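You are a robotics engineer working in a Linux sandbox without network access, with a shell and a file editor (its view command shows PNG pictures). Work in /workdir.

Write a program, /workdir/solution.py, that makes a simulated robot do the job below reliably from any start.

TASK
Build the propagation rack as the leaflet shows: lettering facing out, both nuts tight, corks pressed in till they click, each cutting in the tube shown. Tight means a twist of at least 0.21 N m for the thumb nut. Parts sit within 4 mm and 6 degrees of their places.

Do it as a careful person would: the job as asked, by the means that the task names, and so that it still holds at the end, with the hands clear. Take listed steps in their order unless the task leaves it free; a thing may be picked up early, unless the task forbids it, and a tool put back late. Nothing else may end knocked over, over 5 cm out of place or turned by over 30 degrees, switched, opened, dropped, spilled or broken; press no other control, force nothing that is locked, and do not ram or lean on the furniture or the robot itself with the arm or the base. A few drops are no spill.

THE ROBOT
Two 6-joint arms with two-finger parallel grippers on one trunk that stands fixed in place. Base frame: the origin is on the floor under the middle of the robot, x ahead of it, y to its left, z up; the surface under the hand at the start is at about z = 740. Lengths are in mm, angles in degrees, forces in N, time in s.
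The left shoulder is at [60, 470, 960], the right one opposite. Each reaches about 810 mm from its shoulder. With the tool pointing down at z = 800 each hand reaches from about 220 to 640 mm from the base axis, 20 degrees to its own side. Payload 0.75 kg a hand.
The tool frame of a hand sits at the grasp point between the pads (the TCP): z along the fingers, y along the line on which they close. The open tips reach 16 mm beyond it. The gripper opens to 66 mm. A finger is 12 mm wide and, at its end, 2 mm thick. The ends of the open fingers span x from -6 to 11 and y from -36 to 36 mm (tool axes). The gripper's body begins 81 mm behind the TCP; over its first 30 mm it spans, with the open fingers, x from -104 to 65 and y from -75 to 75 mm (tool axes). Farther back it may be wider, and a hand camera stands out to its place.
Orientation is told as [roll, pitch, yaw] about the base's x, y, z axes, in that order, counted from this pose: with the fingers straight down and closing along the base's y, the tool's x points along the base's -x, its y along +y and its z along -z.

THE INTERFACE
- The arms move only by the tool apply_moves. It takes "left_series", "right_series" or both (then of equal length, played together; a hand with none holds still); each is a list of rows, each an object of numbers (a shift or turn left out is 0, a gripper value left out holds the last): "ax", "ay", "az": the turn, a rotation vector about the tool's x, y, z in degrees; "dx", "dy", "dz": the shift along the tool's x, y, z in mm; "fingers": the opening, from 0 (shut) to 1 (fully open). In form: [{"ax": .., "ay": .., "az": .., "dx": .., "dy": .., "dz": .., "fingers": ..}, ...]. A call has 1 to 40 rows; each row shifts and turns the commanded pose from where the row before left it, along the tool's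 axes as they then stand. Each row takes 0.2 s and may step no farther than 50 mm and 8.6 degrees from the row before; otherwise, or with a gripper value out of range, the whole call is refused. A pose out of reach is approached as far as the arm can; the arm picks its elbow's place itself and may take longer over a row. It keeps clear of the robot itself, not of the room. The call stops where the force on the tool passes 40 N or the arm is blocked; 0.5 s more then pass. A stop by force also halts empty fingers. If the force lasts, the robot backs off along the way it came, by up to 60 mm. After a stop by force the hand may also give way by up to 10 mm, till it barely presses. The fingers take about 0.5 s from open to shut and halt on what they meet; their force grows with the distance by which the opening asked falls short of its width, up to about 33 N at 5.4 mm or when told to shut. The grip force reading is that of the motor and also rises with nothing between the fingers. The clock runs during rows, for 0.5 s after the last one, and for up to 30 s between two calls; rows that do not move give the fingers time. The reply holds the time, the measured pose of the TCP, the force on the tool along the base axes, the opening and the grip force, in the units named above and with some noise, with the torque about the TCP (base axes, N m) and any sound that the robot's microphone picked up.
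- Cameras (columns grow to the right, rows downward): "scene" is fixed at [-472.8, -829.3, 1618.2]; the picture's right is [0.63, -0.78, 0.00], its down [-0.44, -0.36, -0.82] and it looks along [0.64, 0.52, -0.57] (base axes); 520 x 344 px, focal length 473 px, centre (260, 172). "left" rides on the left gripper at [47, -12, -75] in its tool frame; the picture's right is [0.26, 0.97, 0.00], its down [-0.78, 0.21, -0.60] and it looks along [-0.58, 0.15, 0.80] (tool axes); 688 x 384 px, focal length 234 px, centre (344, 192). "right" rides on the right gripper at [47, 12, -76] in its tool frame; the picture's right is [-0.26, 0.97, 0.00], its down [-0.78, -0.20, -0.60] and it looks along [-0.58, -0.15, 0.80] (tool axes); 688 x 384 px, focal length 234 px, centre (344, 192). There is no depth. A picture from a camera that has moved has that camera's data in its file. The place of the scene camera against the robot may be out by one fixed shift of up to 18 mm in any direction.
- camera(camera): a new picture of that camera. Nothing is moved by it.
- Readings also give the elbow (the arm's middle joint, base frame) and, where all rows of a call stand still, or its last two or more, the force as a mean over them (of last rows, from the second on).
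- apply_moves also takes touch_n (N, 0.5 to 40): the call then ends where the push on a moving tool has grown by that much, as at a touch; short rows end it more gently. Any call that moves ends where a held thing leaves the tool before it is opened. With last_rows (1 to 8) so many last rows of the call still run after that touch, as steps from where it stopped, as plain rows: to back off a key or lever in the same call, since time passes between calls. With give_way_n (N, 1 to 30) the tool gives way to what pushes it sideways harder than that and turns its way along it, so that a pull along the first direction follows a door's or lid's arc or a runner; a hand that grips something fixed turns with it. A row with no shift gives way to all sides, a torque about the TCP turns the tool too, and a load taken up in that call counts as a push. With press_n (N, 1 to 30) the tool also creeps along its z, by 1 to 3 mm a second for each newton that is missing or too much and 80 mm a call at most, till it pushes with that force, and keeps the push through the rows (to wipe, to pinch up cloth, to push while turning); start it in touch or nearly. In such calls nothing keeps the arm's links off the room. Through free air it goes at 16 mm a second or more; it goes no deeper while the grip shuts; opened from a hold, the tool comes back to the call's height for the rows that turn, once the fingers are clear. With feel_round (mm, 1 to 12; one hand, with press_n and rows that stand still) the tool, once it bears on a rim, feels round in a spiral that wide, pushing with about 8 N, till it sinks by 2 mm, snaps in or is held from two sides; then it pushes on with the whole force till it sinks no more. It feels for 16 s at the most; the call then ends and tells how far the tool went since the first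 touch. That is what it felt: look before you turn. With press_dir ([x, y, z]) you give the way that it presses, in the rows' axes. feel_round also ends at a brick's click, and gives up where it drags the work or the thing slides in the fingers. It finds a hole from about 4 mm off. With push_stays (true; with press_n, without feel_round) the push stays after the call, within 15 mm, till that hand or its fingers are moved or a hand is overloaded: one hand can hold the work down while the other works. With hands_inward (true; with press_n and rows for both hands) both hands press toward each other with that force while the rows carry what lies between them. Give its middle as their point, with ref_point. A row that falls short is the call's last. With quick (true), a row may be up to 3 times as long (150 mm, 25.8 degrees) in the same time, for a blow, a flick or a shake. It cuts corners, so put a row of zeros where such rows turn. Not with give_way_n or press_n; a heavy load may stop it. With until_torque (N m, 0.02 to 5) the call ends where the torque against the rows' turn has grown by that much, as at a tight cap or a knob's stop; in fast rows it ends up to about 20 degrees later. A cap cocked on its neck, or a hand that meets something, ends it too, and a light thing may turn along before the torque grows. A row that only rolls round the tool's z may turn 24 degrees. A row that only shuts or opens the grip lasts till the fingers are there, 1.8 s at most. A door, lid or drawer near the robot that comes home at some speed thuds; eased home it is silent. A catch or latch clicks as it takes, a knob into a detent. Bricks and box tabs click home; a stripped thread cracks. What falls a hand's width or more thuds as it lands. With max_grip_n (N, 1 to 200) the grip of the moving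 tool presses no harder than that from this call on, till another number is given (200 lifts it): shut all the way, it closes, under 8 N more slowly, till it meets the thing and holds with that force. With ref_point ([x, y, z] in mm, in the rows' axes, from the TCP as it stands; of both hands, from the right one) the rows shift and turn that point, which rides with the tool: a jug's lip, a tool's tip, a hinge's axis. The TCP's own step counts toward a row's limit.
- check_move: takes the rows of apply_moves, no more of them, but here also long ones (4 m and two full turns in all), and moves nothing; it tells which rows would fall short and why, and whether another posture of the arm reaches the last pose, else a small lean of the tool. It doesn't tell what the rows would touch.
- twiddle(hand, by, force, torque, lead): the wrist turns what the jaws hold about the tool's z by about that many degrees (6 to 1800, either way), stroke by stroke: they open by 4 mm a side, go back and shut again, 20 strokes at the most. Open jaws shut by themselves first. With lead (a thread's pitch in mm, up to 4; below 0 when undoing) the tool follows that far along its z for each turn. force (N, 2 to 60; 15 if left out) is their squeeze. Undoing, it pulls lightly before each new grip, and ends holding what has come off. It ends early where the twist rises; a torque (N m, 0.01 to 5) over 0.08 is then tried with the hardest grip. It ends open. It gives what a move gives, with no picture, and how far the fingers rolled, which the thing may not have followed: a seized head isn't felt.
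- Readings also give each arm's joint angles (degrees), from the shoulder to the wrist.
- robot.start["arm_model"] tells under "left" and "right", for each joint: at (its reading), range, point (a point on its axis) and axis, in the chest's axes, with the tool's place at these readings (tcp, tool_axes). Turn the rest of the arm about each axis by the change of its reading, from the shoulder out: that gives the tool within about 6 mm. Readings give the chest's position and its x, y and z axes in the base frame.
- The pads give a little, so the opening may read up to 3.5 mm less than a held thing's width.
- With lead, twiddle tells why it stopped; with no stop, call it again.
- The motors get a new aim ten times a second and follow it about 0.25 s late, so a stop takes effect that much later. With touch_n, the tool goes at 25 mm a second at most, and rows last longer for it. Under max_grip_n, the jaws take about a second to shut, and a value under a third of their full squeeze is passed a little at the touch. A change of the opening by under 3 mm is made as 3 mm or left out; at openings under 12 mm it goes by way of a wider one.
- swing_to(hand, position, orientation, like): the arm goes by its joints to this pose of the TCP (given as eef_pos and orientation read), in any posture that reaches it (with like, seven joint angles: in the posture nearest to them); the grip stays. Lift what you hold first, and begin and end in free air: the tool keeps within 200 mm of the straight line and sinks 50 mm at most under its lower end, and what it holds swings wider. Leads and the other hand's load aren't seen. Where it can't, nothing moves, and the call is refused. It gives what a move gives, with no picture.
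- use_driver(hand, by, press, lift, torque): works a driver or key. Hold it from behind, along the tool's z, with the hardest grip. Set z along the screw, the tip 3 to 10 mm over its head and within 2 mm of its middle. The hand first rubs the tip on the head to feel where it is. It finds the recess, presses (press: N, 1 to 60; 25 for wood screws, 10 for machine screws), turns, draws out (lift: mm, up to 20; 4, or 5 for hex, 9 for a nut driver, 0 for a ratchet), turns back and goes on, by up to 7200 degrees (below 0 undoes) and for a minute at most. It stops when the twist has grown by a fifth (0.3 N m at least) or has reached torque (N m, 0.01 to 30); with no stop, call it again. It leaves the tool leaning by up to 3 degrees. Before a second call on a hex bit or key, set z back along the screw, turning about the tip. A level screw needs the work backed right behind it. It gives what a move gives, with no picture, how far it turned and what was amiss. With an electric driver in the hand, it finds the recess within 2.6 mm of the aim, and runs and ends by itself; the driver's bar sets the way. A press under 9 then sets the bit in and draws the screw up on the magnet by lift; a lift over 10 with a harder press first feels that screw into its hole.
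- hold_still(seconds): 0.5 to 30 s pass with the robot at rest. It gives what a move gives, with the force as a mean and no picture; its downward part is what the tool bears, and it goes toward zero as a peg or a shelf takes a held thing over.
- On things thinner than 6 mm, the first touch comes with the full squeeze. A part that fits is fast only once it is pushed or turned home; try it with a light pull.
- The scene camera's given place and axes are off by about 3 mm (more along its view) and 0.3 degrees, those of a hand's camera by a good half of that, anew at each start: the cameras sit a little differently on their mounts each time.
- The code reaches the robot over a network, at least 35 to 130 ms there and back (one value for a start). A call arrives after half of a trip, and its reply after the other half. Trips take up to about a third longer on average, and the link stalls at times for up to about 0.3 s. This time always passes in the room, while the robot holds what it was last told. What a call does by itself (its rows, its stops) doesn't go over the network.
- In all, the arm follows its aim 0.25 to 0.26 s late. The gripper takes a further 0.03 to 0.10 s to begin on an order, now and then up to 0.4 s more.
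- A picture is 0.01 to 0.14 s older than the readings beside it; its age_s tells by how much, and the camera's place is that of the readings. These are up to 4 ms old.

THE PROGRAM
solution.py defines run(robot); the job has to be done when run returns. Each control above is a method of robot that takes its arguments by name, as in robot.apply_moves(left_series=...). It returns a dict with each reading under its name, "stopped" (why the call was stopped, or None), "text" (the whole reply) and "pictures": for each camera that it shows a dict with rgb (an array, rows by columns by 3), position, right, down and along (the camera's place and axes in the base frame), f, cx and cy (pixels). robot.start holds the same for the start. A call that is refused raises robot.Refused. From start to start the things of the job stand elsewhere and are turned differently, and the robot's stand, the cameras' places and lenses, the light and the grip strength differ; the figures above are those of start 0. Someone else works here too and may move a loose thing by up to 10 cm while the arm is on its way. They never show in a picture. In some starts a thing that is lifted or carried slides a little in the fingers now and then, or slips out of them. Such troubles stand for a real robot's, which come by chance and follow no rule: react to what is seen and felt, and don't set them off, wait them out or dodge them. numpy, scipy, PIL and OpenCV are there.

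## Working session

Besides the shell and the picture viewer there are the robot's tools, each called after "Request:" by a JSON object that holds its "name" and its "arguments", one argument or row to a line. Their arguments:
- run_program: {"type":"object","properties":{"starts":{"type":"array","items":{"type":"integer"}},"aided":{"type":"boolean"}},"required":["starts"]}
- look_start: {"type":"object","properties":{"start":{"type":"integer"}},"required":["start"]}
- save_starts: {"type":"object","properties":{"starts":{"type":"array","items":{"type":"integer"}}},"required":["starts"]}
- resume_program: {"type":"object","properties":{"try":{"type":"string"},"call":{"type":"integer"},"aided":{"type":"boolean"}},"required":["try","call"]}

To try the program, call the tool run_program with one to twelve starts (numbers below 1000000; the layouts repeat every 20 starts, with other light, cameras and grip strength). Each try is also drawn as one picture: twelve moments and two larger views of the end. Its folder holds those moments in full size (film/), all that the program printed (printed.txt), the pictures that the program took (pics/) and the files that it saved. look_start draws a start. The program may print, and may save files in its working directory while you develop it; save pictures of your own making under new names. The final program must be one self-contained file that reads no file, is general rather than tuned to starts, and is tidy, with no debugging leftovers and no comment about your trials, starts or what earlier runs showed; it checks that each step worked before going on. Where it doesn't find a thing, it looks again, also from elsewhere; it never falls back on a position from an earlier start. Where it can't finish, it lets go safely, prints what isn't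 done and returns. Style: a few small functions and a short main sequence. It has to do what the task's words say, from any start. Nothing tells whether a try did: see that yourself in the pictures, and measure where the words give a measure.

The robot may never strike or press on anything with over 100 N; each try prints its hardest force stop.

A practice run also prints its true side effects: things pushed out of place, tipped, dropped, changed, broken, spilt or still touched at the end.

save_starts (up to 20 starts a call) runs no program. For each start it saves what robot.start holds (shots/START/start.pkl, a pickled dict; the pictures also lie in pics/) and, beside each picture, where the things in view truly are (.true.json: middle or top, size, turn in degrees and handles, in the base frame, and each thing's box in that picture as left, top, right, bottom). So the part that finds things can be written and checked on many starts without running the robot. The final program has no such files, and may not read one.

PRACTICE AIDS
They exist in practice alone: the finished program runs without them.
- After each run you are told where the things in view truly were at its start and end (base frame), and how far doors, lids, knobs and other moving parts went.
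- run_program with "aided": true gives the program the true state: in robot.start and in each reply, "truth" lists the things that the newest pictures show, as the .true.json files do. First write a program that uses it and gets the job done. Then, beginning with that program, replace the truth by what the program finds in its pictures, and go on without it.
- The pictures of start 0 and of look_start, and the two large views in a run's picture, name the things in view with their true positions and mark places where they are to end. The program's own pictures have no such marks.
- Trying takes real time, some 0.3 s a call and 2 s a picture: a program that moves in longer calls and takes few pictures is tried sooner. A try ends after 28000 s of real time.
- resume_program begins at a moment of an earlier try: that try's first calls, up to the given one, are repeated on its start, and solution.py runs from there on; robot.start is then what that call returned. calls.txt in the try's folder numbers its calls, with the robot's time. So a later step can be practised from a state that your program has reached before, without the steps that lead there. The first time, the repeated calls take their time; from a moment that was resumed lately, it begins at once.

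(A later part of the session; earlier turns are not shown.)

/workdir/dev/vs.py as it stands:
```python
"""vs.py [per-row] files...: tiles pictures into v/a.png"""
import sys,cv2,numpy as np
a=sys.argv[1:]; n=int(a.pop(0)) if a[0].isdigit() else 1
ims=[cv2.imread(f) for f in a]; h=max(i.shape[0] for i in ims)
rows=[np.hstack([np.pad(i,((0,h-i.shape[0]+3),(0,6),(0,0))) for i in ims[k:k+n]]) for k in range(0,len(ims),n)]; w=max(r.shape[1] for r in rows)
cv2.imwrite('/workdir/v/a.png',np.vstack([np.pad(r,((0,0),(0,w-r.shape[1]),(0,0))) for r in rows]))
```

```bash
cd /workdir; cat src/30_calib.py | sed -n 1,95p; cat dev/rec.py
```

```text
# ---------------------------------------------------------------- pictures and calibration

def ramp(value, none, full):
    return np.clip((value - none) / (full - none), 0, 1)


# How well a colour suits each material, from its redness, yellowness and lightness (all logarithms).
TONES = {
    GREY: lambda r, y, l: ramp(abs(r) + abs(y), .2, .1) * ramp(l, -.9, -.5),
    PINE: lambda r, y, l: ramp(r + y, .06, .14) * ramp(r - .45 * y, .1, .06) * ramp(r, 0, .03) * ramp(y, 1.1, .8),
    WALNUT: lambda r, y, l: ramp(r - .3 * y, .1, .16) * ramp(l, -.25, -.45) * ramp(y, .03, .12) * ramp(y, 1.3, 1),
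    BRASS: lambda r, y, l: ramp(y - 2 * r, .1, .45) * ramp(r, .05, .13),
    CORK: lambda r, y, l: ramp(r - .22 * y + .11 * l, .06, .1) * ramp(y - .6 * r, -.02, .03) * ramp(l - r, -1.4, -1.1),
    STEM: lambda r, y, l: ramp(r - .07 * y, 0, -.07) * ramp(y, .15, .35),
    BLACK: lambda r, y, l: ramp(l, -.55, -.85) * ramp(abs(r) + abs(y), .8, .5),
    GLASS: lambda r, y, l: ramp(r, .15, .05) * ramp(l, -1.4, -.9),
    SHADE: lambda r, y, l: ramp(l, -.25, -.5) * ramp(abs(r) + abs(y), .3, .15),
    GREEN: lambda r, y, l: ramp(r - .3 * y, -.02, -.08) * ramp(y, .8, .6) * ramp(y, 0, .06) * ramp(l, -.3, -.6),
    PINK: lambda r, y, l: ramp(r, .08, .16) * ramp(y - .5 * r, .04, -.02) * ramp(y, -.2, -.1) * ramp(l, -.75, -.45),
    WHITE: lambda r, y, l: ramp(abs(r) + abs(y), .25, .12) * ramp(l, -.7, -.4),
    PURPLE: lambda r, y, l: ramp(r - .5 * y, .05, .14) * ramp(r, 0, .06) * ramp(y, .3, .15) * ramp(l + 2 * y, -.3, -.55)}


class Shot:
    """A picture from a hand's camera, with the state of both arms when it was taken."""

    def __init__(self, arm):
        arm.order("hold_still", seconds=0.5)
        picture = arm.robot.camera(camera=arm.side)["pictures"][arm.side]
        self.arm, self.rgb = arm, np.asarray(picture["rgb"], np.uint8)
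        self.f, self.centre = picture["f"], np.array([picture["cx"], picture["cy"]]) - 0.5
        self.size, self.maps = np.array(self.rgb.shape[1::-1]), {}
        self.q, self.hands = arm.q, {hand: (hand.q, hand.width) for hand in (arm, arm.other)}
        self.locate()
        grid = np.stack(np.meshgrid(np.arange(4, self.size[0], 8), np.arange(4, self.size[1], 8)), -1) - 0.5
        far = put(self.pose, 600 * self.rays(grid.reshape(-1, 2)))
        self.covered = hidden(self.blockers, self.eye, far, 1.0).reshape(grid.shape[:2]).astype(np.float32)
        self.white = np.percentile(self.rgb[::4, ::4][self.free()[::4, ::4]].mean(1), 85)

    @property
    def eye(self):
        return self.pose[:3, 3]

    def level(self, tone, colours):
        red, green, blue = np.moveaxis(np.log(colours / self.arm.cast + np.float32(8)), -1, 0)
        return TONES[tone](red - green, green - blue, (red + green + blue) / 3 - float(np.log(self.white + 8)))

    def layers(self, tone):
        """Two maps in bytes: where this tone is seen, and where anything is."""
        if tone not in self.maps:
            level = self.level(tone, cv2.blur(self.rgb, (2, 2)))
            self.maps = {tone: np.uint8(255 * self.free()[..., None] * np.dstack([level, np.ones_like(level)]))}
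        return self.maps[tone]

    def locate(self):
        self.pose = self.arm.camera(self.q)
        self.blockers = [solid for arm, (q, width) in self.hands.items()
                         for solid in placed(hand_solids(width), arm.tool(q))]

    def pixels(self, points):
        seen = (points - self.eye) @ self.pose[:3, :3]
        return seen[..., :2] / np.maximum(seen[..., 2:], 1e-3) * self.f + self.centre

    def colours(self, points):
        columns, rows = self.pixels(points).round().astype(int).clip(0, self.size - 1).T
        return self.rgb[rows, columns]

    def inside(self, pixels, margin=3):
        return ((pixels > margin) & (pixels < self.size - 1 - margin)).all(-1)

    def rays(self, pixels):
        """Directions in the camera's own axes."""
        return unit(np.concatenate([(pixels - self.centre) / self.f, np.ones_like(pixels[..., :1])], -1))

    def free(self):
        """The mask of all that no hand covers."""
        return cv2.resize(self.covered, tuple(self.size)) < 0.2


def balance_white(arm, shots):
    """Most bright things in the room are grey; their colour is this camera's cast."""
    colours = np.vstack([shot.rgb[shot.free()][::23] for shot in shots if shot.arm is arm]) + 1.0
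    colours = colours[colours.mean(1) > np.percentile(colours.mean(1), 35)]
    arm.cast = np.median(colours / colours.mean(1)[:, None], 0).astype(np.float32)


def improve(residuals, values, spread, scale):
    """One robust Gauss-Newton step for values that are known to be about 0 +- spread."""
    errors = residuals(values)
    slopes = np.zeros((len(errors), len(values)))
    for i in np.flatnonzero(spread):
        slopes[:, i] = (residuals(values + 1e-3 * spread[i] * (np.arange(len(values)) == i)) - errors) * 1e3
    weighted = slopes.T / (1 + (errors / scale) ** 2) ** 2 / scale ** 2
    normal = weighted @ slopes + np.eye(len(values))
    pull = weighted @ errors + values / np.where(spread > 0, spread, 1)
import pickle,time as _time,traceback,os,sys
np.set_printoptions(precision=2,suppress=True,linewidth=190)
cv2.setNumThreads(1)
def say(*a):
    with open('out.txt','a') as f: print(*a,file=f)
class Recorder:
    def __init__(s,robot):
        s._r=robot; s.start=robot.start; s.Refused=robot.Refused; s.log=[('start',{},s.slim(robot.start))]; s.calls=0
    def slim(s,r):
        return {k:({c:{a:b for a,b in p.items() if a!='rgb'} for c,p in v.items()} if k=='pictures' else v) for k,v in r.items()}
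    def __getattr__(s,name):
        f=getattr(s._r,name)
        def call(**k):
            s.calls+=1
            try: r=f(**k)
            except s.Refused as e:
                s.log.append((name,k,str(e))); say('REFUSED',name,str(e)[:300]); raise
            s.log.append((name,k,s.slim(r))); return r
        return call
def recorded(run):
    def outer(robot):
        global REC
        REC=Recorder(robot); t=_time.process_time()
        try: run(REC)
        except BaseException:
            say(traceback.format_exc()); print(traceback.format_exc()[-600:])
        finally:
            say('cpu',round(_time.process_time()-t,1),'calls',REC.calls); pickle.dump(REC.log,open('rec.pkl','wb'))
    return outer
def overlay(shot,things,at,mm,px=330):
    r=min(mm*shot.f/norm(at-shot.eye)*1.2,340); s=px/2/r; x,y=shot.pixels(at)
    M=np.array([[s,0,px/2-s*x],[0,s,px/2-s*y]]); im=cv2.warpAffine(shot.rgb[:,:,::-1].copy(),M,(px,px),flags=cv2.INTER_CUBIC)
    im=(255*(im/max(np.percentile(im,99),1)).clip(0,1)**.65).astype('u1')
    for t in things:
        p=t.pose_in(shot); c=edge_clues(t.shape,p,p,shot,in_sight([o for o in things if o is not t],shot,t.shape),3)
        if c:
            for u,a in zip(c[4],c[5]):
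                u=M@np.r_[u,1]; a=a[::-1]*[1,-1]*2
                if abs(u).max()<999: cv2.line(im,tuple(((u-a)*16).astype(int)),tuple(((u+a)*16).astype(int)),(255,255,0) if t.arm else (255,0,255),1,cv2.LINE_AA,4)
    return im[::-1,::-1]
SNAPS=[0]
def snap(tag,shots,things,at,mm=40):
    SNAPS[0]+=1; os.makedirs('snap',exist_ok=True)
    cv2.imwrite('snap/%03d_%s.png'%(SNAPS[0],tag.replace(' ','_')),np.hstack([overlay(s,things,at,mm) for s in shots]))
import re
def txt(r): return '| '+' '.join(l for l in r['text'].split('\n') if not re.match(r'(left|right|chest|time)',l))[:330]+' t%.0f'%r['time']+''.join(' F%s'%np.array(r[k]) for k in r if 'mean force' in k)
def note(*a): say(*[np.round(x,2) if isinstance(x,(float,np.floating)) else txt(x) if isinstance(x,dict) else x for x in a])
SHAPES={k:v for k,v in globals().items() if isinstance(v,Shape)}
def keep(W,todo):
    name={v:k for k,v in SHAPES.items()}; I=W.things.index; tag=19-len(todo); t=[r['time'] for n,k,r in REC.log if isinstance(r,dict) and 'time' in r][-1]
    pickle.dump(dict(things=[(t.name,name[t.shape],t.rest,t.arm and t.arm.side,t.grip,t.width,t.margin,t.colours) for t in W.things],rack=[I(t) for t in W.rack],
        seats=[(I(s.part),I(s.base),[I(h) for h in s.hosts],s.offset,s.entries) for s in todo],
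        arms=[(a.errors,a.cast,a.mount,a.aim,True,a.shoulder) for a in W.arms]),open('state_%s.pkl'%tag,'wb'))
    return 'state %d call %d t %.0f'%(tag,REC.calls+CALL0[0],t)
CALL0=[0]
def restore(robot,blob):
    import base64
    S=pickle.loads(base64.b64decode(blob)); robot.start=dict(robot.start); robot.start.setdefault('pictures',{})
    for s in('left','right'): robot.start['pictures'].setdefault(s,dict(position=[0,0,0],along=[0,0,1],right=[1,0,0]))
    robot.start.setdefault('arm_model',{s:{'point':[0,[0,0,0]]} for s in('left','right')})
    W=World(robot); W.things=T=[]
    for a,v in zip(W.arms,S['arms']): a.errors,a.cast,a.mount,a.aim,a.sure_of_aim,a.shoulder=v; a.read(robot.start)
    for n,sh,rest,side,grip,width,margin,colours in S['things']:
        t=W.add(n,SHAPES[sh],rest); t.grip,t.width,t.margin,t.colours=grip,width,margin,colours
        if side: t.arm=W.arms[side=='right']; t.arm.held=t
    W.rack=[T[i] for i in S['rack']]
    return W,[Seat(T[p],T[b],[T[h] for h in hs],o,e) for p,b,hs,o,e in S['seats']]
```

```bash
cd /workdir; for r in 201 202 204 205 208; do echo "=== $r"; grep -v "^    stop\|^    turn\|^   push\|settled" runs/036_start$r/out.txt | awk '/^STEP/{p=1} p' | grep -B7 -A2 "^TROUBLE" | cut -c1-130 | grep -v "no grip\|inf inf\|two relays"; ls runs/036_start$r/snap | grep "lost\|amiss\|stuck" | tr '\n' ' '; echo; done
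```

```text
=== 201
  on rack cork [ 0.73 -0.33  0.54  0.12  0.13 -0.21]
STEP cork state 13 call 1287 t 2223
  plan cork 3.2 inf
  together 
     cork [ 0.06 -0.48  0.1   0.02  0.    0.  ] [0.02]
  together 
     cork [ 0.1  -0.52  0.26  0.02  0.    0.  ] [0.02]
TROUBLE cork the cork is not where it was
fit cork [389.36 276.57 760.43] 0.26 0.03 262.5 [0.03]
fit cork [394.92 276.55 759.61] 0.28 0.03 260.19 [0.03]
040_lost_cork.png 
=== 202
  on rack upright [-0.02 -0.01 -0.25  0.18  0.   -0.11]
STEP rail state 4 call 233 t 391
  plan rail 3.93 inf
  together 
     rail [ 0.3   0.07 -0.46  0.02  0.04 -0.03] [0.07]
  together 
     rail [ 0.3   0.07 -0.46  0.02  0.04 -0.03] [0.07]
TROUBLE rail the rail is not where it was
fit rail [355.05  30.79 747.48] 0.22 0.07 792.14 [0.07]
fit rail [328.23  90.48 746.95] 0.21 0.87 633.77 [0.87 0.87]
--
take tube right lean 30.24 width 25.0
  shut [-0.6   0.62  0.62 -0.1   0.17 -0.05] 23.2
  together 
     base [-0.22 -0.96 -1.08 -0.01  0.01 -0.11]
     rail [-0.1  -0.05 -0.09  0.05  0.1   0.02]
     tube [ 0.23 -0.1  -0.82 -0.25 -0.16  0.14]
     shot [ 0.82  1.16  0.7   0.04 -0.04  0.02] [ 0.03 -0.04  0.51]
TROUBLE tube the base is not where it was
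fit base [521.32  28.55 753.57] 0.43 0.56 725.88 [0.56]
  plan tube 0.27 inf
  together 
     base [-0.13 -0.28 -0.51 -0.02 -0.03  0.14]
     rail [ 0.03 -0.17 -0.04  0.06  0.15  0.04]
     tube [ 0.05 -0.03  0.06 -0.01  0.38  0.  ]
     shot [-0.16  1.31 -0.04  0.12 -0.07  0.01] [ 0.03 -0.    0.49]
TROUBLE tube the base is not where it was
fit base [521.27  28.36 753.62] 0.39 0.57 627.56 [0.57]
  plan tube 0.28 inf
--
  together 
     base [ 1.05  1.3   0.48 -0.27  0.16  0.01]
     rail [ 0.47  0.82  0.17 -0.1   0.   -0.03]
     cork [ 1.06 -0.16 -0.04  0.15  0.17  0.  ]
     white cutting [ 0.76  2.11 -1.09 -8.09 -0.45 -2.2 ]
     shot [ 1.46  0.13  0.38  0.13  0.13 -0.03] [0.17 0.32 0.38 0.1 ]
  on rack white cutting [  1.65 -15.25  -0.03  -8.36  -0.35  -2.04]
TROUBLE white cutting the white cutting is not where it was
fit white cutting [526.47  -5.84 849.37] 6.41 0.7 127.77 [0.69]
fit white cutting [527.46  -5.91 849.39] 5.5 0.73 129.94 [0.74]
011_lost_rail.png 057_amiss_white_cutting.png 
=== 204
     base [-0.18 -1.35 -0.11  0.01 -0.06  0.09]
     upright [-0.06 -0.04 -0.03  0.06 -0.04 -0.14]
     upright [ 0.07  0.03 -0.01 -0.02  0.17 -0.09]
     rail [ 0.03 -0.03 -0.25  0.13  0.3   0.04]
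     shot [ 0.09  0.73  0.58 -0.12  0.02 -0.01]
     shot [ 0.23 -0.05  1.05  0.04 -0.06 -0.05] [0.44 0.47 0.45 0.31]
  worked 22.76 14
TROUBLE rail the rail does not go in
  plan rail 0.27 inf
  together 
--
  together 
     base [ 0.97  1.04 -0.06 -0.27 -0.03  0.16]
     rail [-0.36  0.64  0.01 -0.19  0.13 -0.14]
     cork [ 1.06 -0.49 -0.01  0.12  0.1   0.  ]
     purple cutting [ 0.26  2.09  0.1  -7.38  0.28  1.05]
     shot [ 1.4   0.67 -0.54  0.27 -0.1   0.03] [0.28 0.27 0.29 0.21]
  on rack purple cutting [ -0.36 -13.97   0.84  -7.64   0.31   1.  ]
TROUBLE purple cutting the purple cutting is not where it was
fit purple cutting [518.28 -48.15 850.71] 7.25 0.69 138.08 [0.72]
fit purple cutting [518.61 -48.19 850.6 ] 6.87 0.74 138.07 [0.72]
016_stuck_rail.png 062_amiss_purple_cutting.png 
=== 205
  slid? [-0.26 -0.39 -0.83 -0.11  5.97  0.01] 0.59
  down [-0.16  1.1  -0.31  0.24  0.09 -0.1 ]
  plan thumb nut 1.83 inf
  together 
     thumb nut [-0.15  1.46 -1.64  0.   -0.02  0.  ] [0.05]
  together 
     thumb nut [-1.25  1.59 -3.44  0.   -0.01  0.  ] [0.04]
TROUBLE thumb nut the thumb nut is not where it was
fit thumb nut [288.36   8.69 748.33] 0.26 0.02 189.03 [0.02]
fit thumb nut [274.98 -41.22 748.3 ] 0.03 0.83 161.48 [0.84]
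--
  together 
     base [-0.56  0.08  0.08  0.11  0.17 -0.01]
     rail [-0.13  0.24 -0.06  0.1  -0.06  0.04]
     cork [-0.76  0.25 -0.21 -0.07 -0.08  0.  ]
     purple cutting [0. 0. 0. 0. 0. 0.]
     shot [ 0.34  0.1   0.08 -0.01  0.1  -0.01] [ 0.31  0.39  0.41 -0.31]
  on rack purple cutting [-0.36  0.52  0.2   0.11  0.17 -0.06]
TROUBLE purple cutting the purple cutting is not where it was
fit purple cutting [ 443.12 -158.76  850.78] 0.08 0.09 145.53 [0.09]
fit purple cutting [ 442.12 -158.21  838.98] 0.85 0.09 126.03 [0.09]
--
fit purple cutting [ 400.36 -482.82  842.84] 2.77 0.05 272.02 [0.05]
fit purple cutting [710.29 -61.18 747.44] 87.61 0.66 199.78 [0.66]
fit purple cutting [713.8  -65.91 748.06] 87.49 0.7 183.33 [0.7]
fit purple cutting [713.63 -65.56 748.46] 87.31 0.76 245.98 [0.76]
fit purple cutting [713.08 -65.75 748.62] 87.44 0.76 239.46 [0.76]
Traceback (most recent call last):
  File "solution.py", line 1980, in run
018_lost_thumb_nut.png 058_amiss_purple_cutting.png 
=== 208
take name plate left lean 15.61 width 5.0
  shut [-1.39  0.2  -0.17  0.12 -0.05  0.18] 3.9
  together 
     base [-0.03 -0.45  1.59  0.02  0.02 -0.02]
     name plate [ 0.67 -1.38  1.59  0.08  0.52 -0.46]
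     shot [-0.5   0.77 -3.18 -0.07 -0.05 -0.16] [0.42 0.31]
  worked 14.63 14
TROUBLE name plate the name plate does not go in
  plan name plate 0.3 inf
  together 
     base [-0.19 -0.12  0.02 -0.    0.02 -0.01]
     name plate [ 2.35 -0.68  0.96 -0.29 -0.24 -0.44]
     shot [-0.52 -0.02 -3.36 -0.19 -0.06 -0.06] [0.42 0.27]
  worked 12.9 14
TROUBLE name plate the name plate does not go in
  plan name plate 0.3 inf
  together 
--
     base [-0.62  1.5   1.44  0.02  0.11  0.15]
     rail [ 0.2  -0.23 -0.09 -0.21 -0.23 -0.  ]
     tube [-0.05  0.12  0.23 -0.08 -0.05 -0.  ]
     cork [-0.04 -0.44  0.51  0.1  -1.89  0.03]
     shot [-0.12 -0.32 -1.36 -0.    0.06 -0.02] [0.02 0.32 0.5  0.17]
  slid? [-0.09 -0.05 -0.51  0.1  -2.9   0.03] 0.58
  worked 7.34 14
TROUBLE cork the cork does not go in
  plan cork 0.31 inf
  together 
--
  together 
     base [ 0.17 -0.17 -0.05 -0.02 -0.03  0.  ]
     rail [-0.06 -0.1  -0.    0.05  0.01 -0.  ]
     cork [ 0.01  0.12 -0.02 -0.07  0.03  0.  ]
     green cutting [ 0.05 -0.02 -0.02 -0.11  0.88  0.06]
     shot [ 0.29 -0.    0.02  0.   -0.02 -0.01] [0.18 0.23 0.31 0.29]
  worked 106.14 0
TROUBLE green cutting the right arm was stopped: stopped in row 7 (right hand): the held thing left the tool; the commanded pose i
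fit green cutting [419.81  23.63 834.12] 1.8 0.06 116.56 [0.05]
fit green cutting [418.68  21.51 851.95] 1.73 0.07 154.89 [0.07]
--
  together 
     base [ 0.4  -0.21 -1.2   0.03  0.06 -0.02]
     rail [ 0.41 -0.25  0.14  0.1  -0.18 -0.02]
     cork [-0.48 -0.9  -0.34  0.07 -0.03 -0.  ]
     green cutting [0. 0. 0. 0. 0. 0.]
     shot [-0.04 -0.59 -1.    0.04  0.02 -0.06] [ 0.04  0.33  0.39 -0.31]
  on rack green cutting [-0.77  0.43  0.33  0.03  0.06 -0.05]
TROUBLE green cutting the green cutting is not where it was
fit green cutting [424.69  30.78 850.73] 0.15 0.07 149.57 [0.07]
fit green cutting [423.51  29.46 866.53] 0.21 0.06 184.31 [0.06]
--
  together 
     base [-1.17  0.99  0.8  -0.15 -0.11 -0.19]
     rail [-0.53  1.37  0.25 -0.06  0.23  0.09]
     cork [ 0.85  0.29  0.06  0.01  0.17 -0.  ]
     green cutting [-0.41  1.46 -3.59 -0.86 -4.03 -5.02]
     shot [-0.68 -0.56  1.61  0.18 -0.11  0.1 ] [ 0.02  0.36  0.38 -0.04]
  on rack green cutting [ 8.26 -1.09 -3.48 -0.99 -4.15 -5.25]
TROUBLE green cutting the green cutting is not where it was
fit green cutting [429.26  30.93 850.51] 4.68 0.59 133.61 [0.47]
fit green cutting [427.73  32.   850.75] 5.41 0.65 135.94 [0.65]
006_stuck_name_plate.png 008_stuck_name_plate.png 051_stuck_cork.png 061_amiss_green_cutting.png 067_amiss_green_cutting.png 
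```

```bash
cd /workdir; python3 dev/vs.py 2 runs/036_start208/snap/0{05,06,07,08,09,10,50,51}_*; cp v/a.png v/b.png; python3 dev/vs.py 2 runs/036_start208/snap/0{56,57,58,59,60,61,62,63,64,65,66,67}_*; ls runs/036_start208/snap/0{5,6}*; grep -v "^    turn\|^   push" runs/036_start208/out.txt | awk '/^STEP green/{p=1} /^STEP pink/{p=0} p' | grep -v "^     \|^fit" | cut -c1-110 | head -120
```

```text
runs/036_start208/snap/050_up_cork.png
runs/036_start208/snap/051_stuck_cork.png
runs/036_start208/snap/052_up_cork.png
runs/036_start208/snap/053_seated_cork.png
runs/036_start208/snap/054_take_green_cutting.png
runs/036_start208/snap/055_up_green_cutting.png
runs/036_start208/snap/056_closer_green_cutting.png
runs/036_start208/snap/057_closer_green_cutting.png
runs/036_start208/snap/058_take_green_cutting.png
runs/036_start208/snap/059_take_green_cutting.png
runs/036_start208/snap/060_up_green_cutting.png
runs/036_start208/snap/061_amiss_green_cutting.png
runs/036_start208/snap/062_closer_green_cutting.png
runs/036_start208/snap/063_closer_green_cutting.png
runs/036_start208/snap/064_take_green_cutting.png
runs/036_start208/snap/065_take_green_cutting.png
runs/036_start208/snap/066_up_green_cutting.png
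runs/036_start208/snap/067_amiss_green_cutting.png
runs/036_start208/snap/068_closer_green_cutting.png
runs/036_start208/snap/069_take_pink_cutting.png
STEP green cutting state 15 call 1357 t 2446
  plan green cutting 1.75 inf
  together 
take green cutting right lean 28.3 width 6.4
    settled 48.35 [-0.44  1.08 -0.    0.    0.06  0.23]
    stop 32 [ 0.28 -0.55  0.79] -0.37
    stop 20 [ 0.68 -0.25  0.42] -0.0
    stop 10 [-1.16 -0.01  1.12] 0.01
    stop 4 [-0.12  0.04  0.37] 0.02
    stop 0 [0.48 0.3  0.17] -0.07
  shut [-0.4   0.01  1.26  0.23  0.17 -0.07] 5.5
  together 
  slid? [-1.89 -0.39  4.04  0.95 -5.65 -0.53] 0.68
  together 
    settled 136.2 [ 0.1   1.32 -0.04  0.04  0.18 -0.3 ]
    stop 137 [-1.05  1.67 -0.08] -0.23
    stop 131 [-1.35  1.36 -1.79] -0.13
    stop 126 [ 0.63 -2.65 -0.78] 0.04
    stop 123 [-1.22 -0.31  0.33] -0.07
    stop 120.5 [-1.24 -0.2  -0.77] -0.06
    stop 115.73 [-0.04  0.67  2.31] 0.04
    stop 114.04 [-0.11  0.54  1.69] 0.05
    stop 111.73 [-0.35  0.08  0.4 ] 0.11
    stop 108.14 [-0.06  0.48  0.8 ] 0.11
    stop 104.94 [-0.38  0.19  1.21] 0.12
  worked 106.14 0
    stop 94.14 [-0.11  0.07 -0.2 ] 0.13
    stop 82.14 [ 1.94 -2.04 -0.51] 0.16
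    stop 70.14 [3.76 0.87 7.17] 0.19
    stop 58.14 [ 6.33  7.97 18.81] 0.04
    stop 46.14 [ 7.67 10.34 17.63] -0.04
TROUBLE green cutting the right arm was stopped: stopped in row 7 (right hand): the held thing left the tool; 
leaves [[0.52 0.   0.   0.  ]
 [0.   0.57 0.   0.  ]
 [0.22 0.28 0.84 0.11]
 [0.   0.1  0.   0.8 ]]
leaves [[0.65 0.   0.   0.  ]
 [0.   0.57 0.   0.  ]
 [0.19 0.28 0.84 0.11]
 [0.   0.1  0.   0.8 ]]
  plan green cutting inf 5.91
  together 
take green cutting left lean 27.85 width 6.4
    settled 51.53 [-0.53  0.84  0.   -0.3  -0.03 -0.35]
    stop 32 [-1.43  0.98 -1.39] -0.08
    stop 20 [-0.86  0.63 -0.04] -0.07
    stop 10 [-0.53  0.76 -0.04] -0.11
    stop 4 [ 0.04 -1.13  0.85] 0.39
    stop 0 [0.04 0.62 0.35] 0.31
  shut [-1.37 -0.48  0.09  0.41 -0.2   0.13] 5.2
  together 
take green cutting right lean 50.25 width 6.4
    settled 63.33 [-0.02  0.21  0.    0.02 -0.12 -0.01]
    stop 32 [ 0.42 -1.23 -1.89] -0.05
    stop 20 [-0.67 -0.42 -0.28] -0.04
    stop 10 [-0.4  -0.69  0.56] -0.24
    stop 4 [-0.67  0.61  0.07] -0.19
    stop 0 [-0.24 -0.56 -0.4 ] -0.18
  shut [-1.78 -0.45  0.37 -0.07 -0.55 -0.03] 5.2
  plan green cutting 0.24 inf
  together 
  slid? [-1.35 -0.29  2.41  0.71 -4.46 -0.42] 0.68
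  together 
    settled 133.23 [ 0.18 -1.79 -0.1   0.19  0.25  0.12]
    stop 137 [ 0.65 -1.81  4.43] 0.14
    stop 131 [ 0.48 -1.74 -4.86] 0.1
    stop 126 [ 1.07 -0.81 -0.06] 0.1
    stop 123 [ 0.29  1.21 -0.45] 0.03
    stop 120.5 [-0.63 -0.27 -0.75] -0.02
    stop 115.75 [-0.54  0.59 -1.7 ] -0.06
    stop 110.05 [0.04 1.84 1.81] -0.1
    stop 107.87 [-0.46  1.46  3.91] -0.09
    stop 107.37 [-0.36  1.67  4.42] -0.09
    stop 106.87 [-0.46  1.57  4.92] -0.09
    stop 106.37 [ 1.02 -1.5   5.8 ] 0.39
    stop 105.87 [ 1.71 -0.77  5.9 ] 0.4
    stop 105.37 [-0.55 -0.36  6.31] 0.26
    stop 104.87 [-0.66 -0.35  6.91] 0.16
    stop 104.37 [-0.47 -0.52  7.51] 0.1
    stop 103.87 [ 1.03 -0.26  7.76] -2.09
    stop 103.37 [ 0.11 -3.05  8.23] -1.08
    stop 102.87 [ 0.43 -1.83  9.13] -0.77
    stop 102.37 [0.12 2.72 9.44] -0.23
    stop 101.87 [1.4  1.96 9.83] 1.35
    stop 101.37 [-1.3  -2.97 10.31] 1.02
  worked 111.67 14
    stop 99.67 [ 0.16  0.38 12.43] -0.55
    stop 87.67 [ 4.7   8.22 23.29] -0.95
    stop 75.67 [-2.81 -4.02 -9.37] -0.71
    stop 63.67 [-2.43 -1.92 -7.48] -0.43
    stop 51.67 [-1.18 -2.72 -5.59] -0.13
    stop 39.67 [-0.54 -2.39 -3.99] -0.17
    stop 26 [-0.98 -1.53 -4.42] -0.2
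    stop 20 [-1.18  0.34 -0.22] -0.18
    stop 15 [-0.88  0.51 -1.03] 0.13
    stop 12 [-0.6   0.22  0.37] 0.18
    stop 9.5 [-0.71  0.33 -0.43] 0.08
    stop 5.07 [-0.92  0.91 -0.2 ] 0.14
    stop 0.87 [-1.14  0.91 -0.3 ] 0.05
    stop -3.43 [-0.95  0.91  0.2 ] 0.05
  worked -3.23 0
  together 
  on rack green cutting [-0.77  0.43  0.33  0.03  0.06 -0.05]
TROUBLE green cutting the green cutting is not where it was
  plan green cutting inf 5.65
  together 
take green cutting right lean 38.86 width 6.4
    settled 52.49 [-0.86  1.81  0.   -0.22  0.05 -0.24]
    stop 32 [-1.37 -1.14 -1.72] 0.02
    stop 20 [ 0.29 -1.37 -1.35] -0.11
    stop 10 [ 1.48 -0.95 -0.93] 0.07
    stop 4 [ 0.2  -0.07  0.04] 0.1
    stop 0 [-0.05  0.03 -0.06] 0.02
  shut [-0.89 -0.97  0.28  0.22 -0.43 -0.06] 5.7
  together 
  together 
take green cutting left lean 30.51 width 6.4
    settled 54.64 [ 1.55 -1.23  0.   -0.03  0.25  0.06]
    stop 32 [ 0.49  1.8  -1.1 ] 0.0
    stop 20 [ 0.25 -0.21 -1.06] 0.0
```

View /workdir/v/b.png

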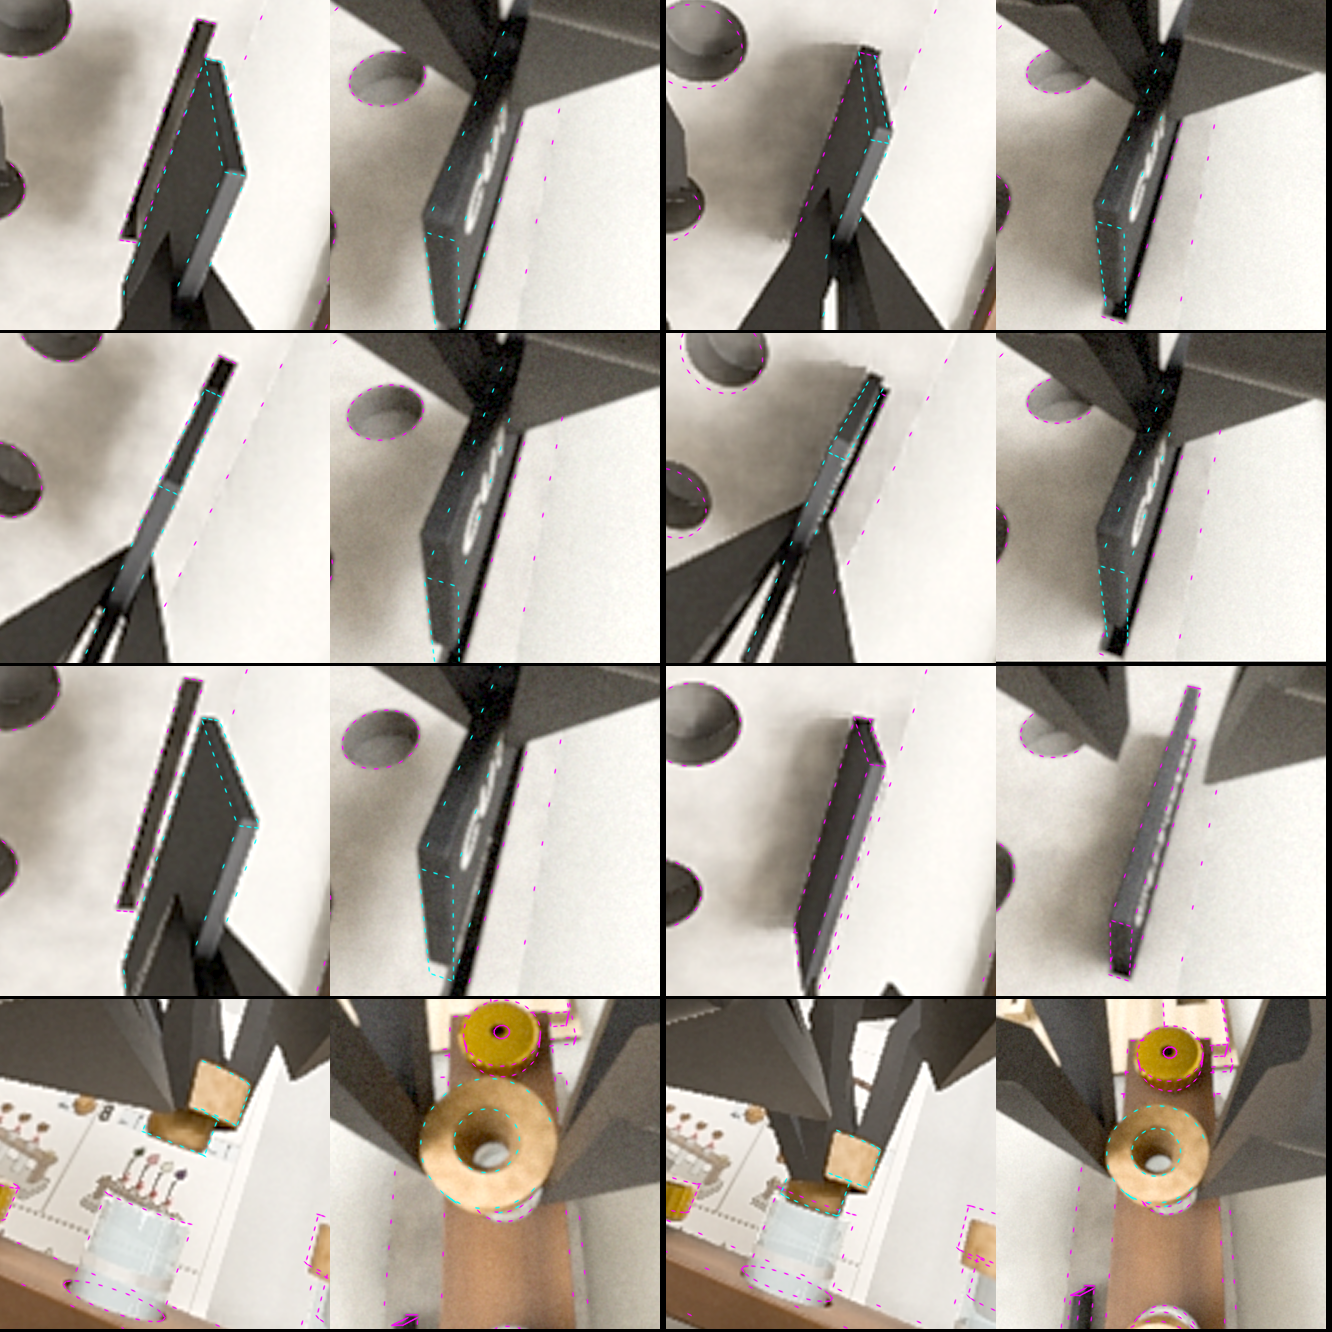

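View /workdir/v/a.png

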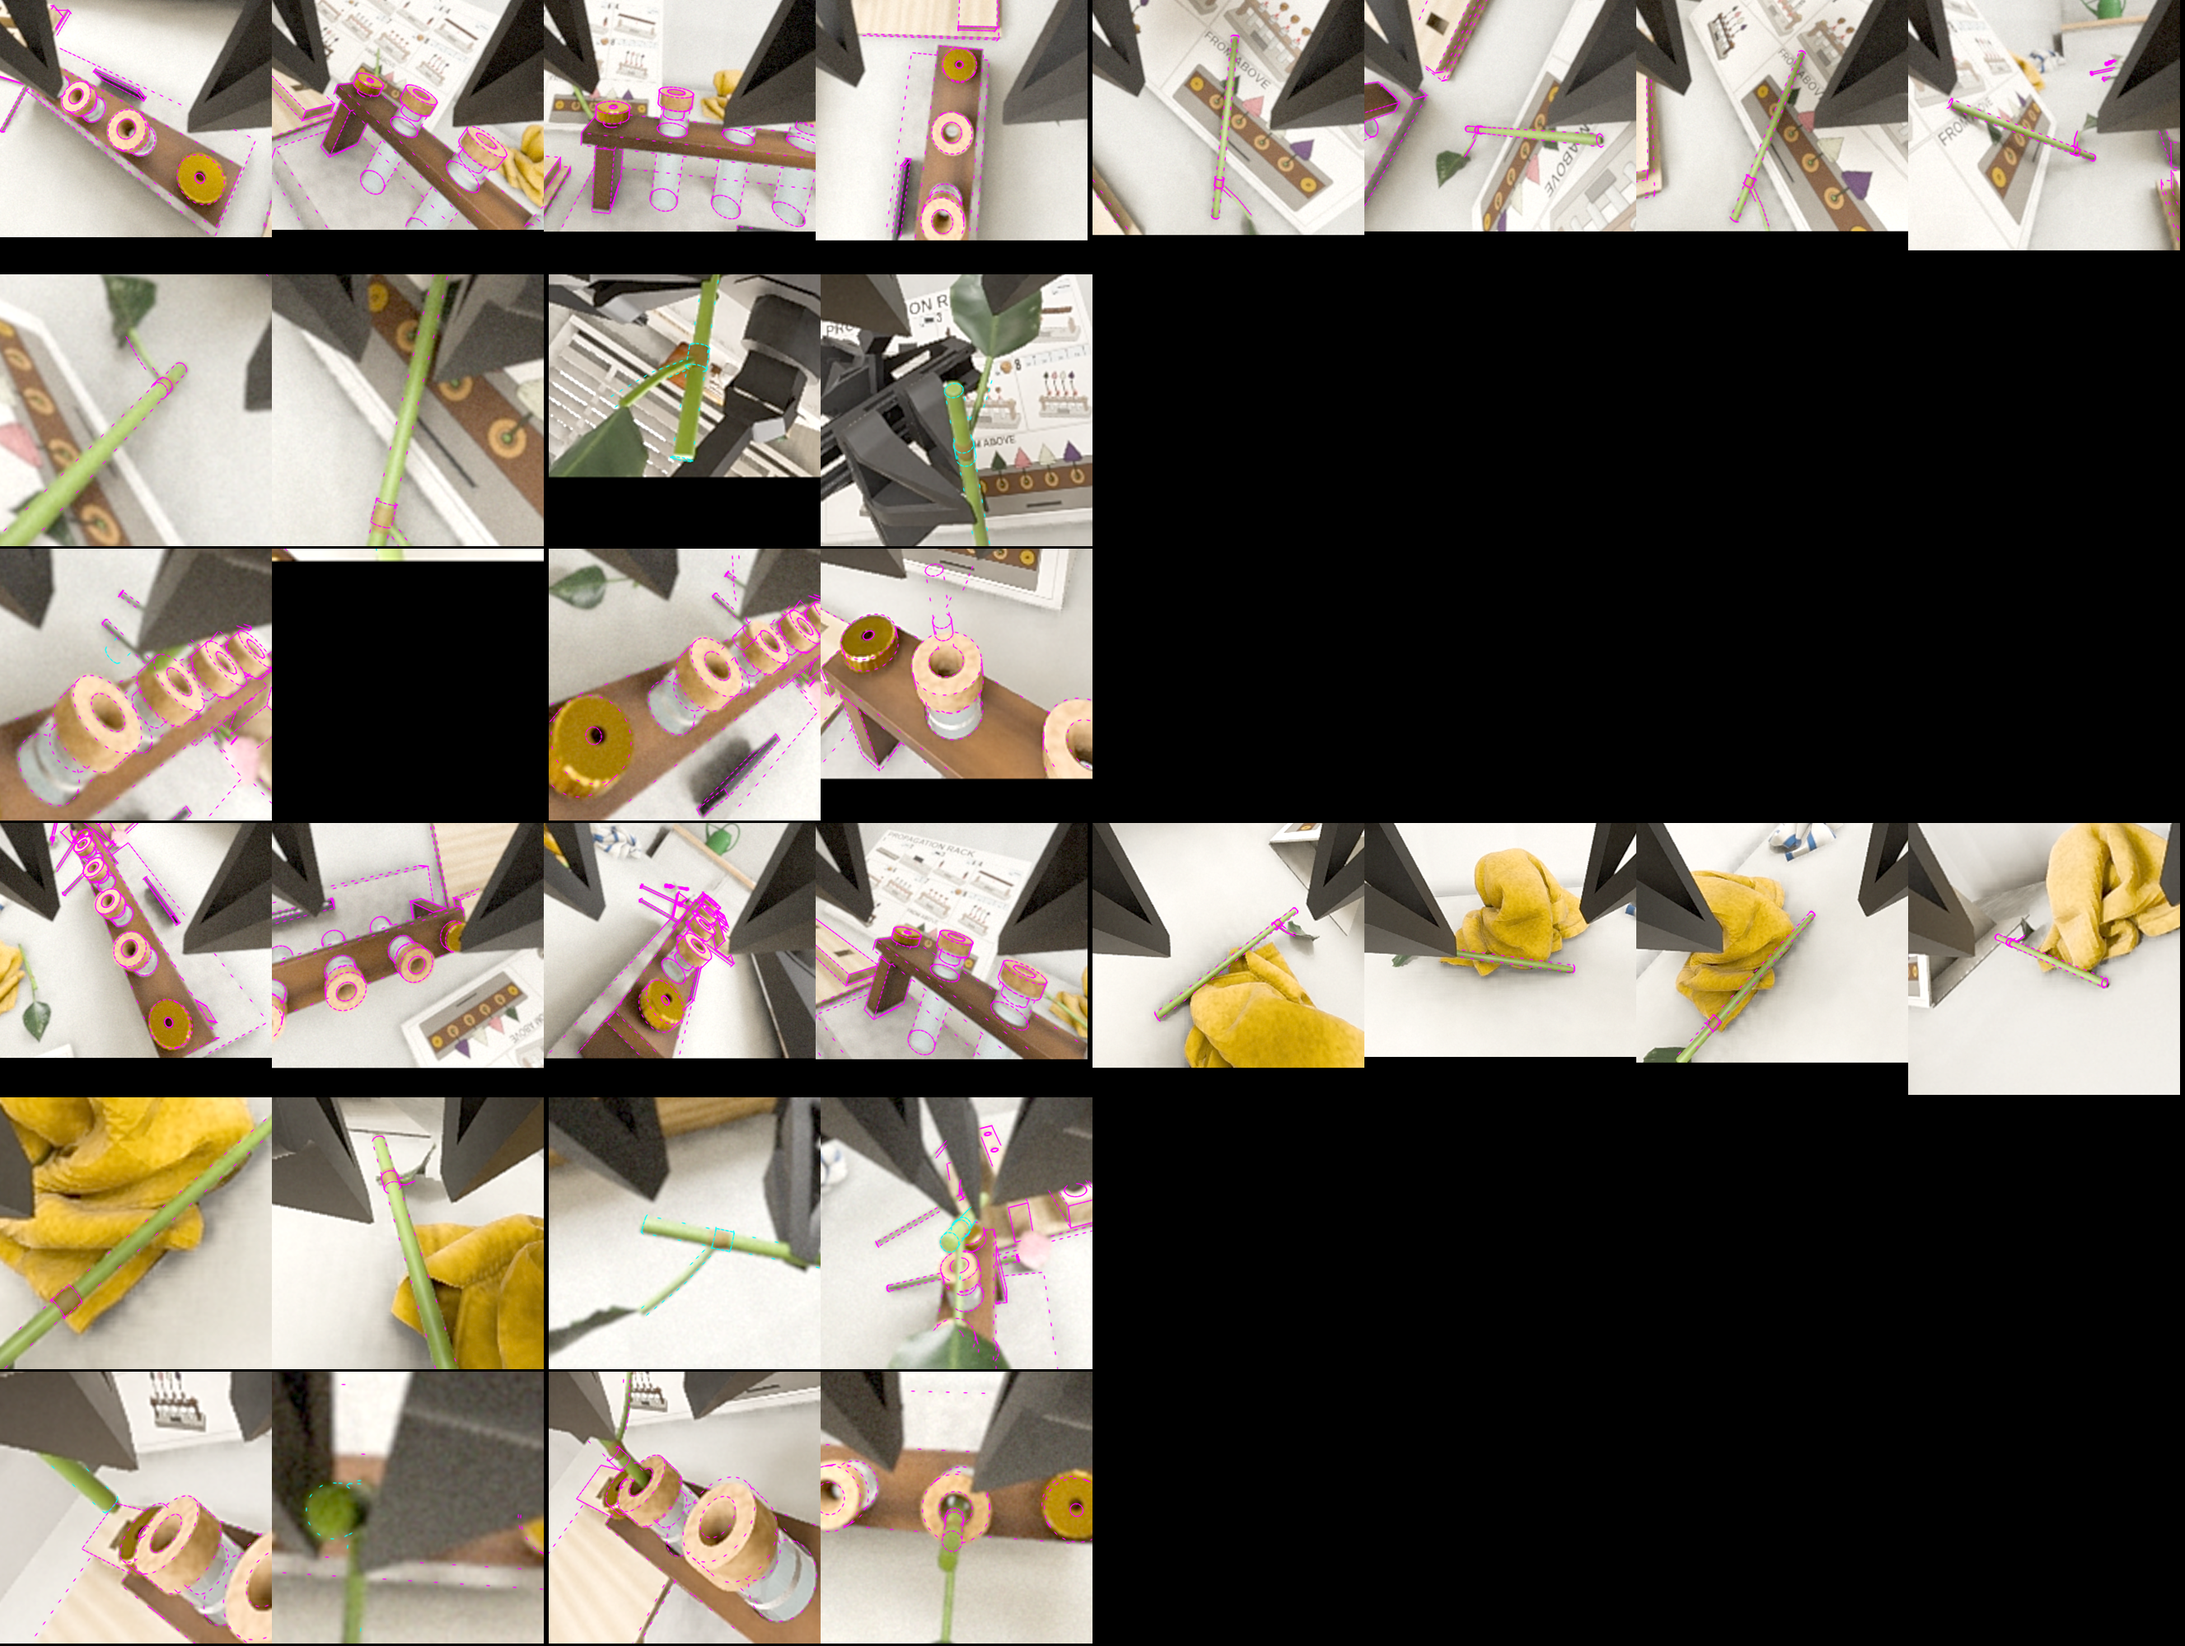

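```bash
cd /workdir; for r in 211 213 215 216 217; do echo "=== $r"; grep -v "^    stop\|^    turn\|^   push\|settled" runs/036_start$r/out.txt | awk '/^STEP/{p=1} p' | grep -B6 -A2 "^TROUBLE" | cut -c1-130 | grep -v "no grip\|inf inf\|two relays"; ls runs/036_start$r/snap | grep "lost\|amiss\|stuck" | tr '\n' ' '; echo; done
```

```text
=== 211
STEP tube state 7 call 900 t 1604
  plan tube 2.67 inf
  together 
     tube [-0.12 -0.31  0.01  0.86  0.67  0.  ] [0.37]
take tube right lean 43.53 width 25.0
  shut [-0.1   0.44  0.99 -0.17  0.13  0.47] 23.6
TROUBLE tube the right arm finds no clear way
  plan tube 0.36 inf
TROUBLE tube the right arm finds no clear way
  plan tube 0.36 inf
TROUBLE tube the right arm finds no clear way
  plan tube 0.36 inf
  together 
--
  together 
     base [ 0.02 -0.05 -0.11 -0.04 -0.05 -0.07]
     rail [ 0.14  0.01  0.13 -0.1  -0.    0.01]
     cork [-0.16  0.6  -0.23 -0.11 -0.06 -0.  ]
     purple cutting [ 1.13  0.67  2.22  0.3  -2.12 -0.26]
     shot [-1.05 -0.19 -0.31  0.06 -0.08 -0.06] [0.09 0.32 0.34 0.29]
TROUBLE purple cutting the left arm cannot reach there
  plan purple cutting inf 3.3
--
  together 
     base [ 0.26 -0.22  0.04  0.01  0.02  0.02]
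     rail [ 0.04  0.17 -0.03 -0.02  0.05 -0.  ]
     cork [-0.13 -0.07  0.02  0.02 -0.02 -0.  ]
     pink cutting [-1.37  0.46 -0.3   0.23  0.24 -0.12]
     shot [-0.94  0.24 -0.17 -0.02 -0.03  0.01] [-0.11  0.19  0.39  0.33]
TROUBLE pink cutting the right arm cannot reach there
  plan pink cutting inf 3.33

=== 213
STEP rail state 4 call 277 t 490
  plan rail 2.59 inf
  together 
     rail [ 0.19  1.24 -2.23 -0.26  0.15  0.09] [-0.03]
  together 
     rail [ 0.19  1.26 -2.21 -0.32  0.15  0.1 ] [-0.03]
TROUBLE rail the rail is not where it was
fit rail [ 254.02 -104.69  744.58] 0.34 0.61 786.82 [0.61]
fit rail [ 254.02 -104.69  744.59] 0.34 0.61 786.82 [0.62 0.62]
--
  together 
     white cutting [-5.02  2.82 -0.04  1.03  1.76 -1.55] [0.09]
  together 
     white cutting [-7.2   4.06 -0.53  2.42  4.33 -1.81] [0.14]
take white cutting right lean 6.02 width 6.4
  shut [0.28 0.37 0.39 0.15 0.44 0.23] 0.2
TROUBLE white cutting the white cutting is not where it was
fit white cutting [ 437.49 -577.28  746.56] 91.45 0.65 285.01 [0.58]
fit white cutting [ 436.37 -576.99  745.85] 90.11 0.65 286.4 [0.65]
--
     base [ 0.27  0.08  0.22 -0.07  0.03 -0.08]
     rail [-0.13 -0.94  0.19  0.22 -0.11 -0.02]
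     cork [-0.09  0.16 -0.11 -0.01  0.02  0.  ]
     white cutting [-0.05  1.85 -0.7  -7.37  0.97 -3.68]
     shot [ 0.42 -0.96  0.04  0.11 -0.01 -0.02] [-0.11  0.33  0.33  0.32]
  on rack white cutting [ -2.68 -13.28   0.4   -7.45   0.96  -3.97]
TROUBLE white cutting the white cutting is not where it was
fit white cutting [ 433.11 -114.99  849.33] 5.93 0.55 144.81 [0.54]
fit white cutting [ 433.65 -115.07  849.21] 5.4 0.56 144.82 [0.56]
013_lost_rail.png 060_amiss_white_cutting.png 
=== 215
  slid? [ 2.5  -0.42 12.75 -0.7   1.46  0.29] 0.73
  together 
     base [ 0.03 -0.05  0.19  0.02 -0.07 -0.07]
     upright [-0.02 -0.06  0.06  0.05 -0.06  0.13]
     shot [ 0.08  0.1  -0.52  0.02  0.09  0.01] [0.43 0.37]
  worked 14.66 14
TROUBLE upright the upright does not go in
  plan upright 0.18 inf
  together 
--
STEP cork state 11 call 1220 t 2114
  plan cork 5.91 inf
  together 
     cork [ 0.31  0.09  0.26 -0.02  0.    0.  ] [0.07]
  together 
     cork [ 0.25  0.35  1.12 -0.01 -0.01  0.  ] [0.07]
TROUBLE cork the cork is not where it was
fit cork [461.16 206.34 757.91] 0.57 0.02 237.45 [0.02]
fit cork [442.15 225.6  761.01] 0.56 0.01 263.62 [0.01]
007_stuck_upright.png 037_lost_cork.png 
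=== 216
  together 
     cork [ 0.07 -1.47  0.05  0.06 -0.03  0.  ] [0.22]
  together 
     cork [ 0.07 -1.5   0.07  0.05 -0.03  0.  ] [0.22]
take cork left lean 44.72 width 30.0
  shut [-0.64  0.1   1.25 -0.18 -0.11 -0.18] 28.8
TROUBLE cork the left arm cannot reach there
  plan cork inf 3.05
  together 

=== 217
     upright [-0.16  0.01 -0.04 -0.02 -0.15  0.13]
     upright [-0.16  0.04 -0.06 -0.07 -0.05  0.11]
     rail [ 0.83 -0.22  0.16  0.09 -0.03 -0.09]
     shot [ 0.95 -0.23  0.22 -0.   -0.08  0.  ]
     shot [ 0.85  0.34 -0.14 -0.05  0.04 -0.02] [0.48 0.46 0.45 0.37]
  worked 5.53 14
TROUBLE rail the rail does not go in
  plan rail 0.34 inf
  together 
--
STEP thumb nut state 6 call 567 t 1024
  plan thumb nut 6.58 3.89
  together 
     thumb nut [-0.67 -0.23  0.4  -0.01 -0.    0.  ] [0.43]
take thumb nut left lean 0.44 width 30.0
  shut [-0.58 -0.61  0.1   0.15  0.   -0.17] 28.8
TROUBLE thumb nut the left arm was stopped: stopped in row 11 (left hand): the held thing left the tool; the commanded pose is now
fit thumb nut [494.72 281.61 748.35] 0.41 0.22 139.66 [0.21]
fit thumb nut [489.46 285.16 757.58] 0.06 0.82 200.7 [0.82]
--
  shut [-0.76  0.7   1.   -0.15 -0.06 -0.26] 23.8
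  together 
     base [-0.07 -0.01 -0.42 -0.01 -0.03 -0.09]
     rail [ 0.02  0.04 -0.03 -0.06 -0.2  -0.01]
     tube [ 0.28 -0.26  0.41  0.24 -0.42  0.44]
     shot [-0.23 -1.67  0.98 -0.02  0.22 -0.08] [-0.01  0.08  0.44]
TROUBLE tube the base is not where it was
fit base [518.25  31.48 754.17] 0.38 0.66 406.24 [0.66]
  plan tube 0.7 inf
--
     rail [ 0.12  0.28  0.11 -0.03 -0.21  0.02]
     cork [-0.51 -0.26 -0.23  0.05 -0.1  -0.  ]
     purple cutting [-1.26 -0.45 -0.43  0.23 -2.03 -0.06]
     shot [-0.21 -0.18 -0.21 -0.05 -0.03 -0.  ] [0.16 0.38 0.36 0.22]
  slid? [ 0.58  0.09 -0.41  0.45 -3.07 -0.24] 0.52
  worked 116.0 14
TROUBLE purple cutting the purple cutting does not go in
  plan purple cutting 0.3 inf
  together 
015_stuck_rail.png 064_stuck_purple_cutting.png 
```

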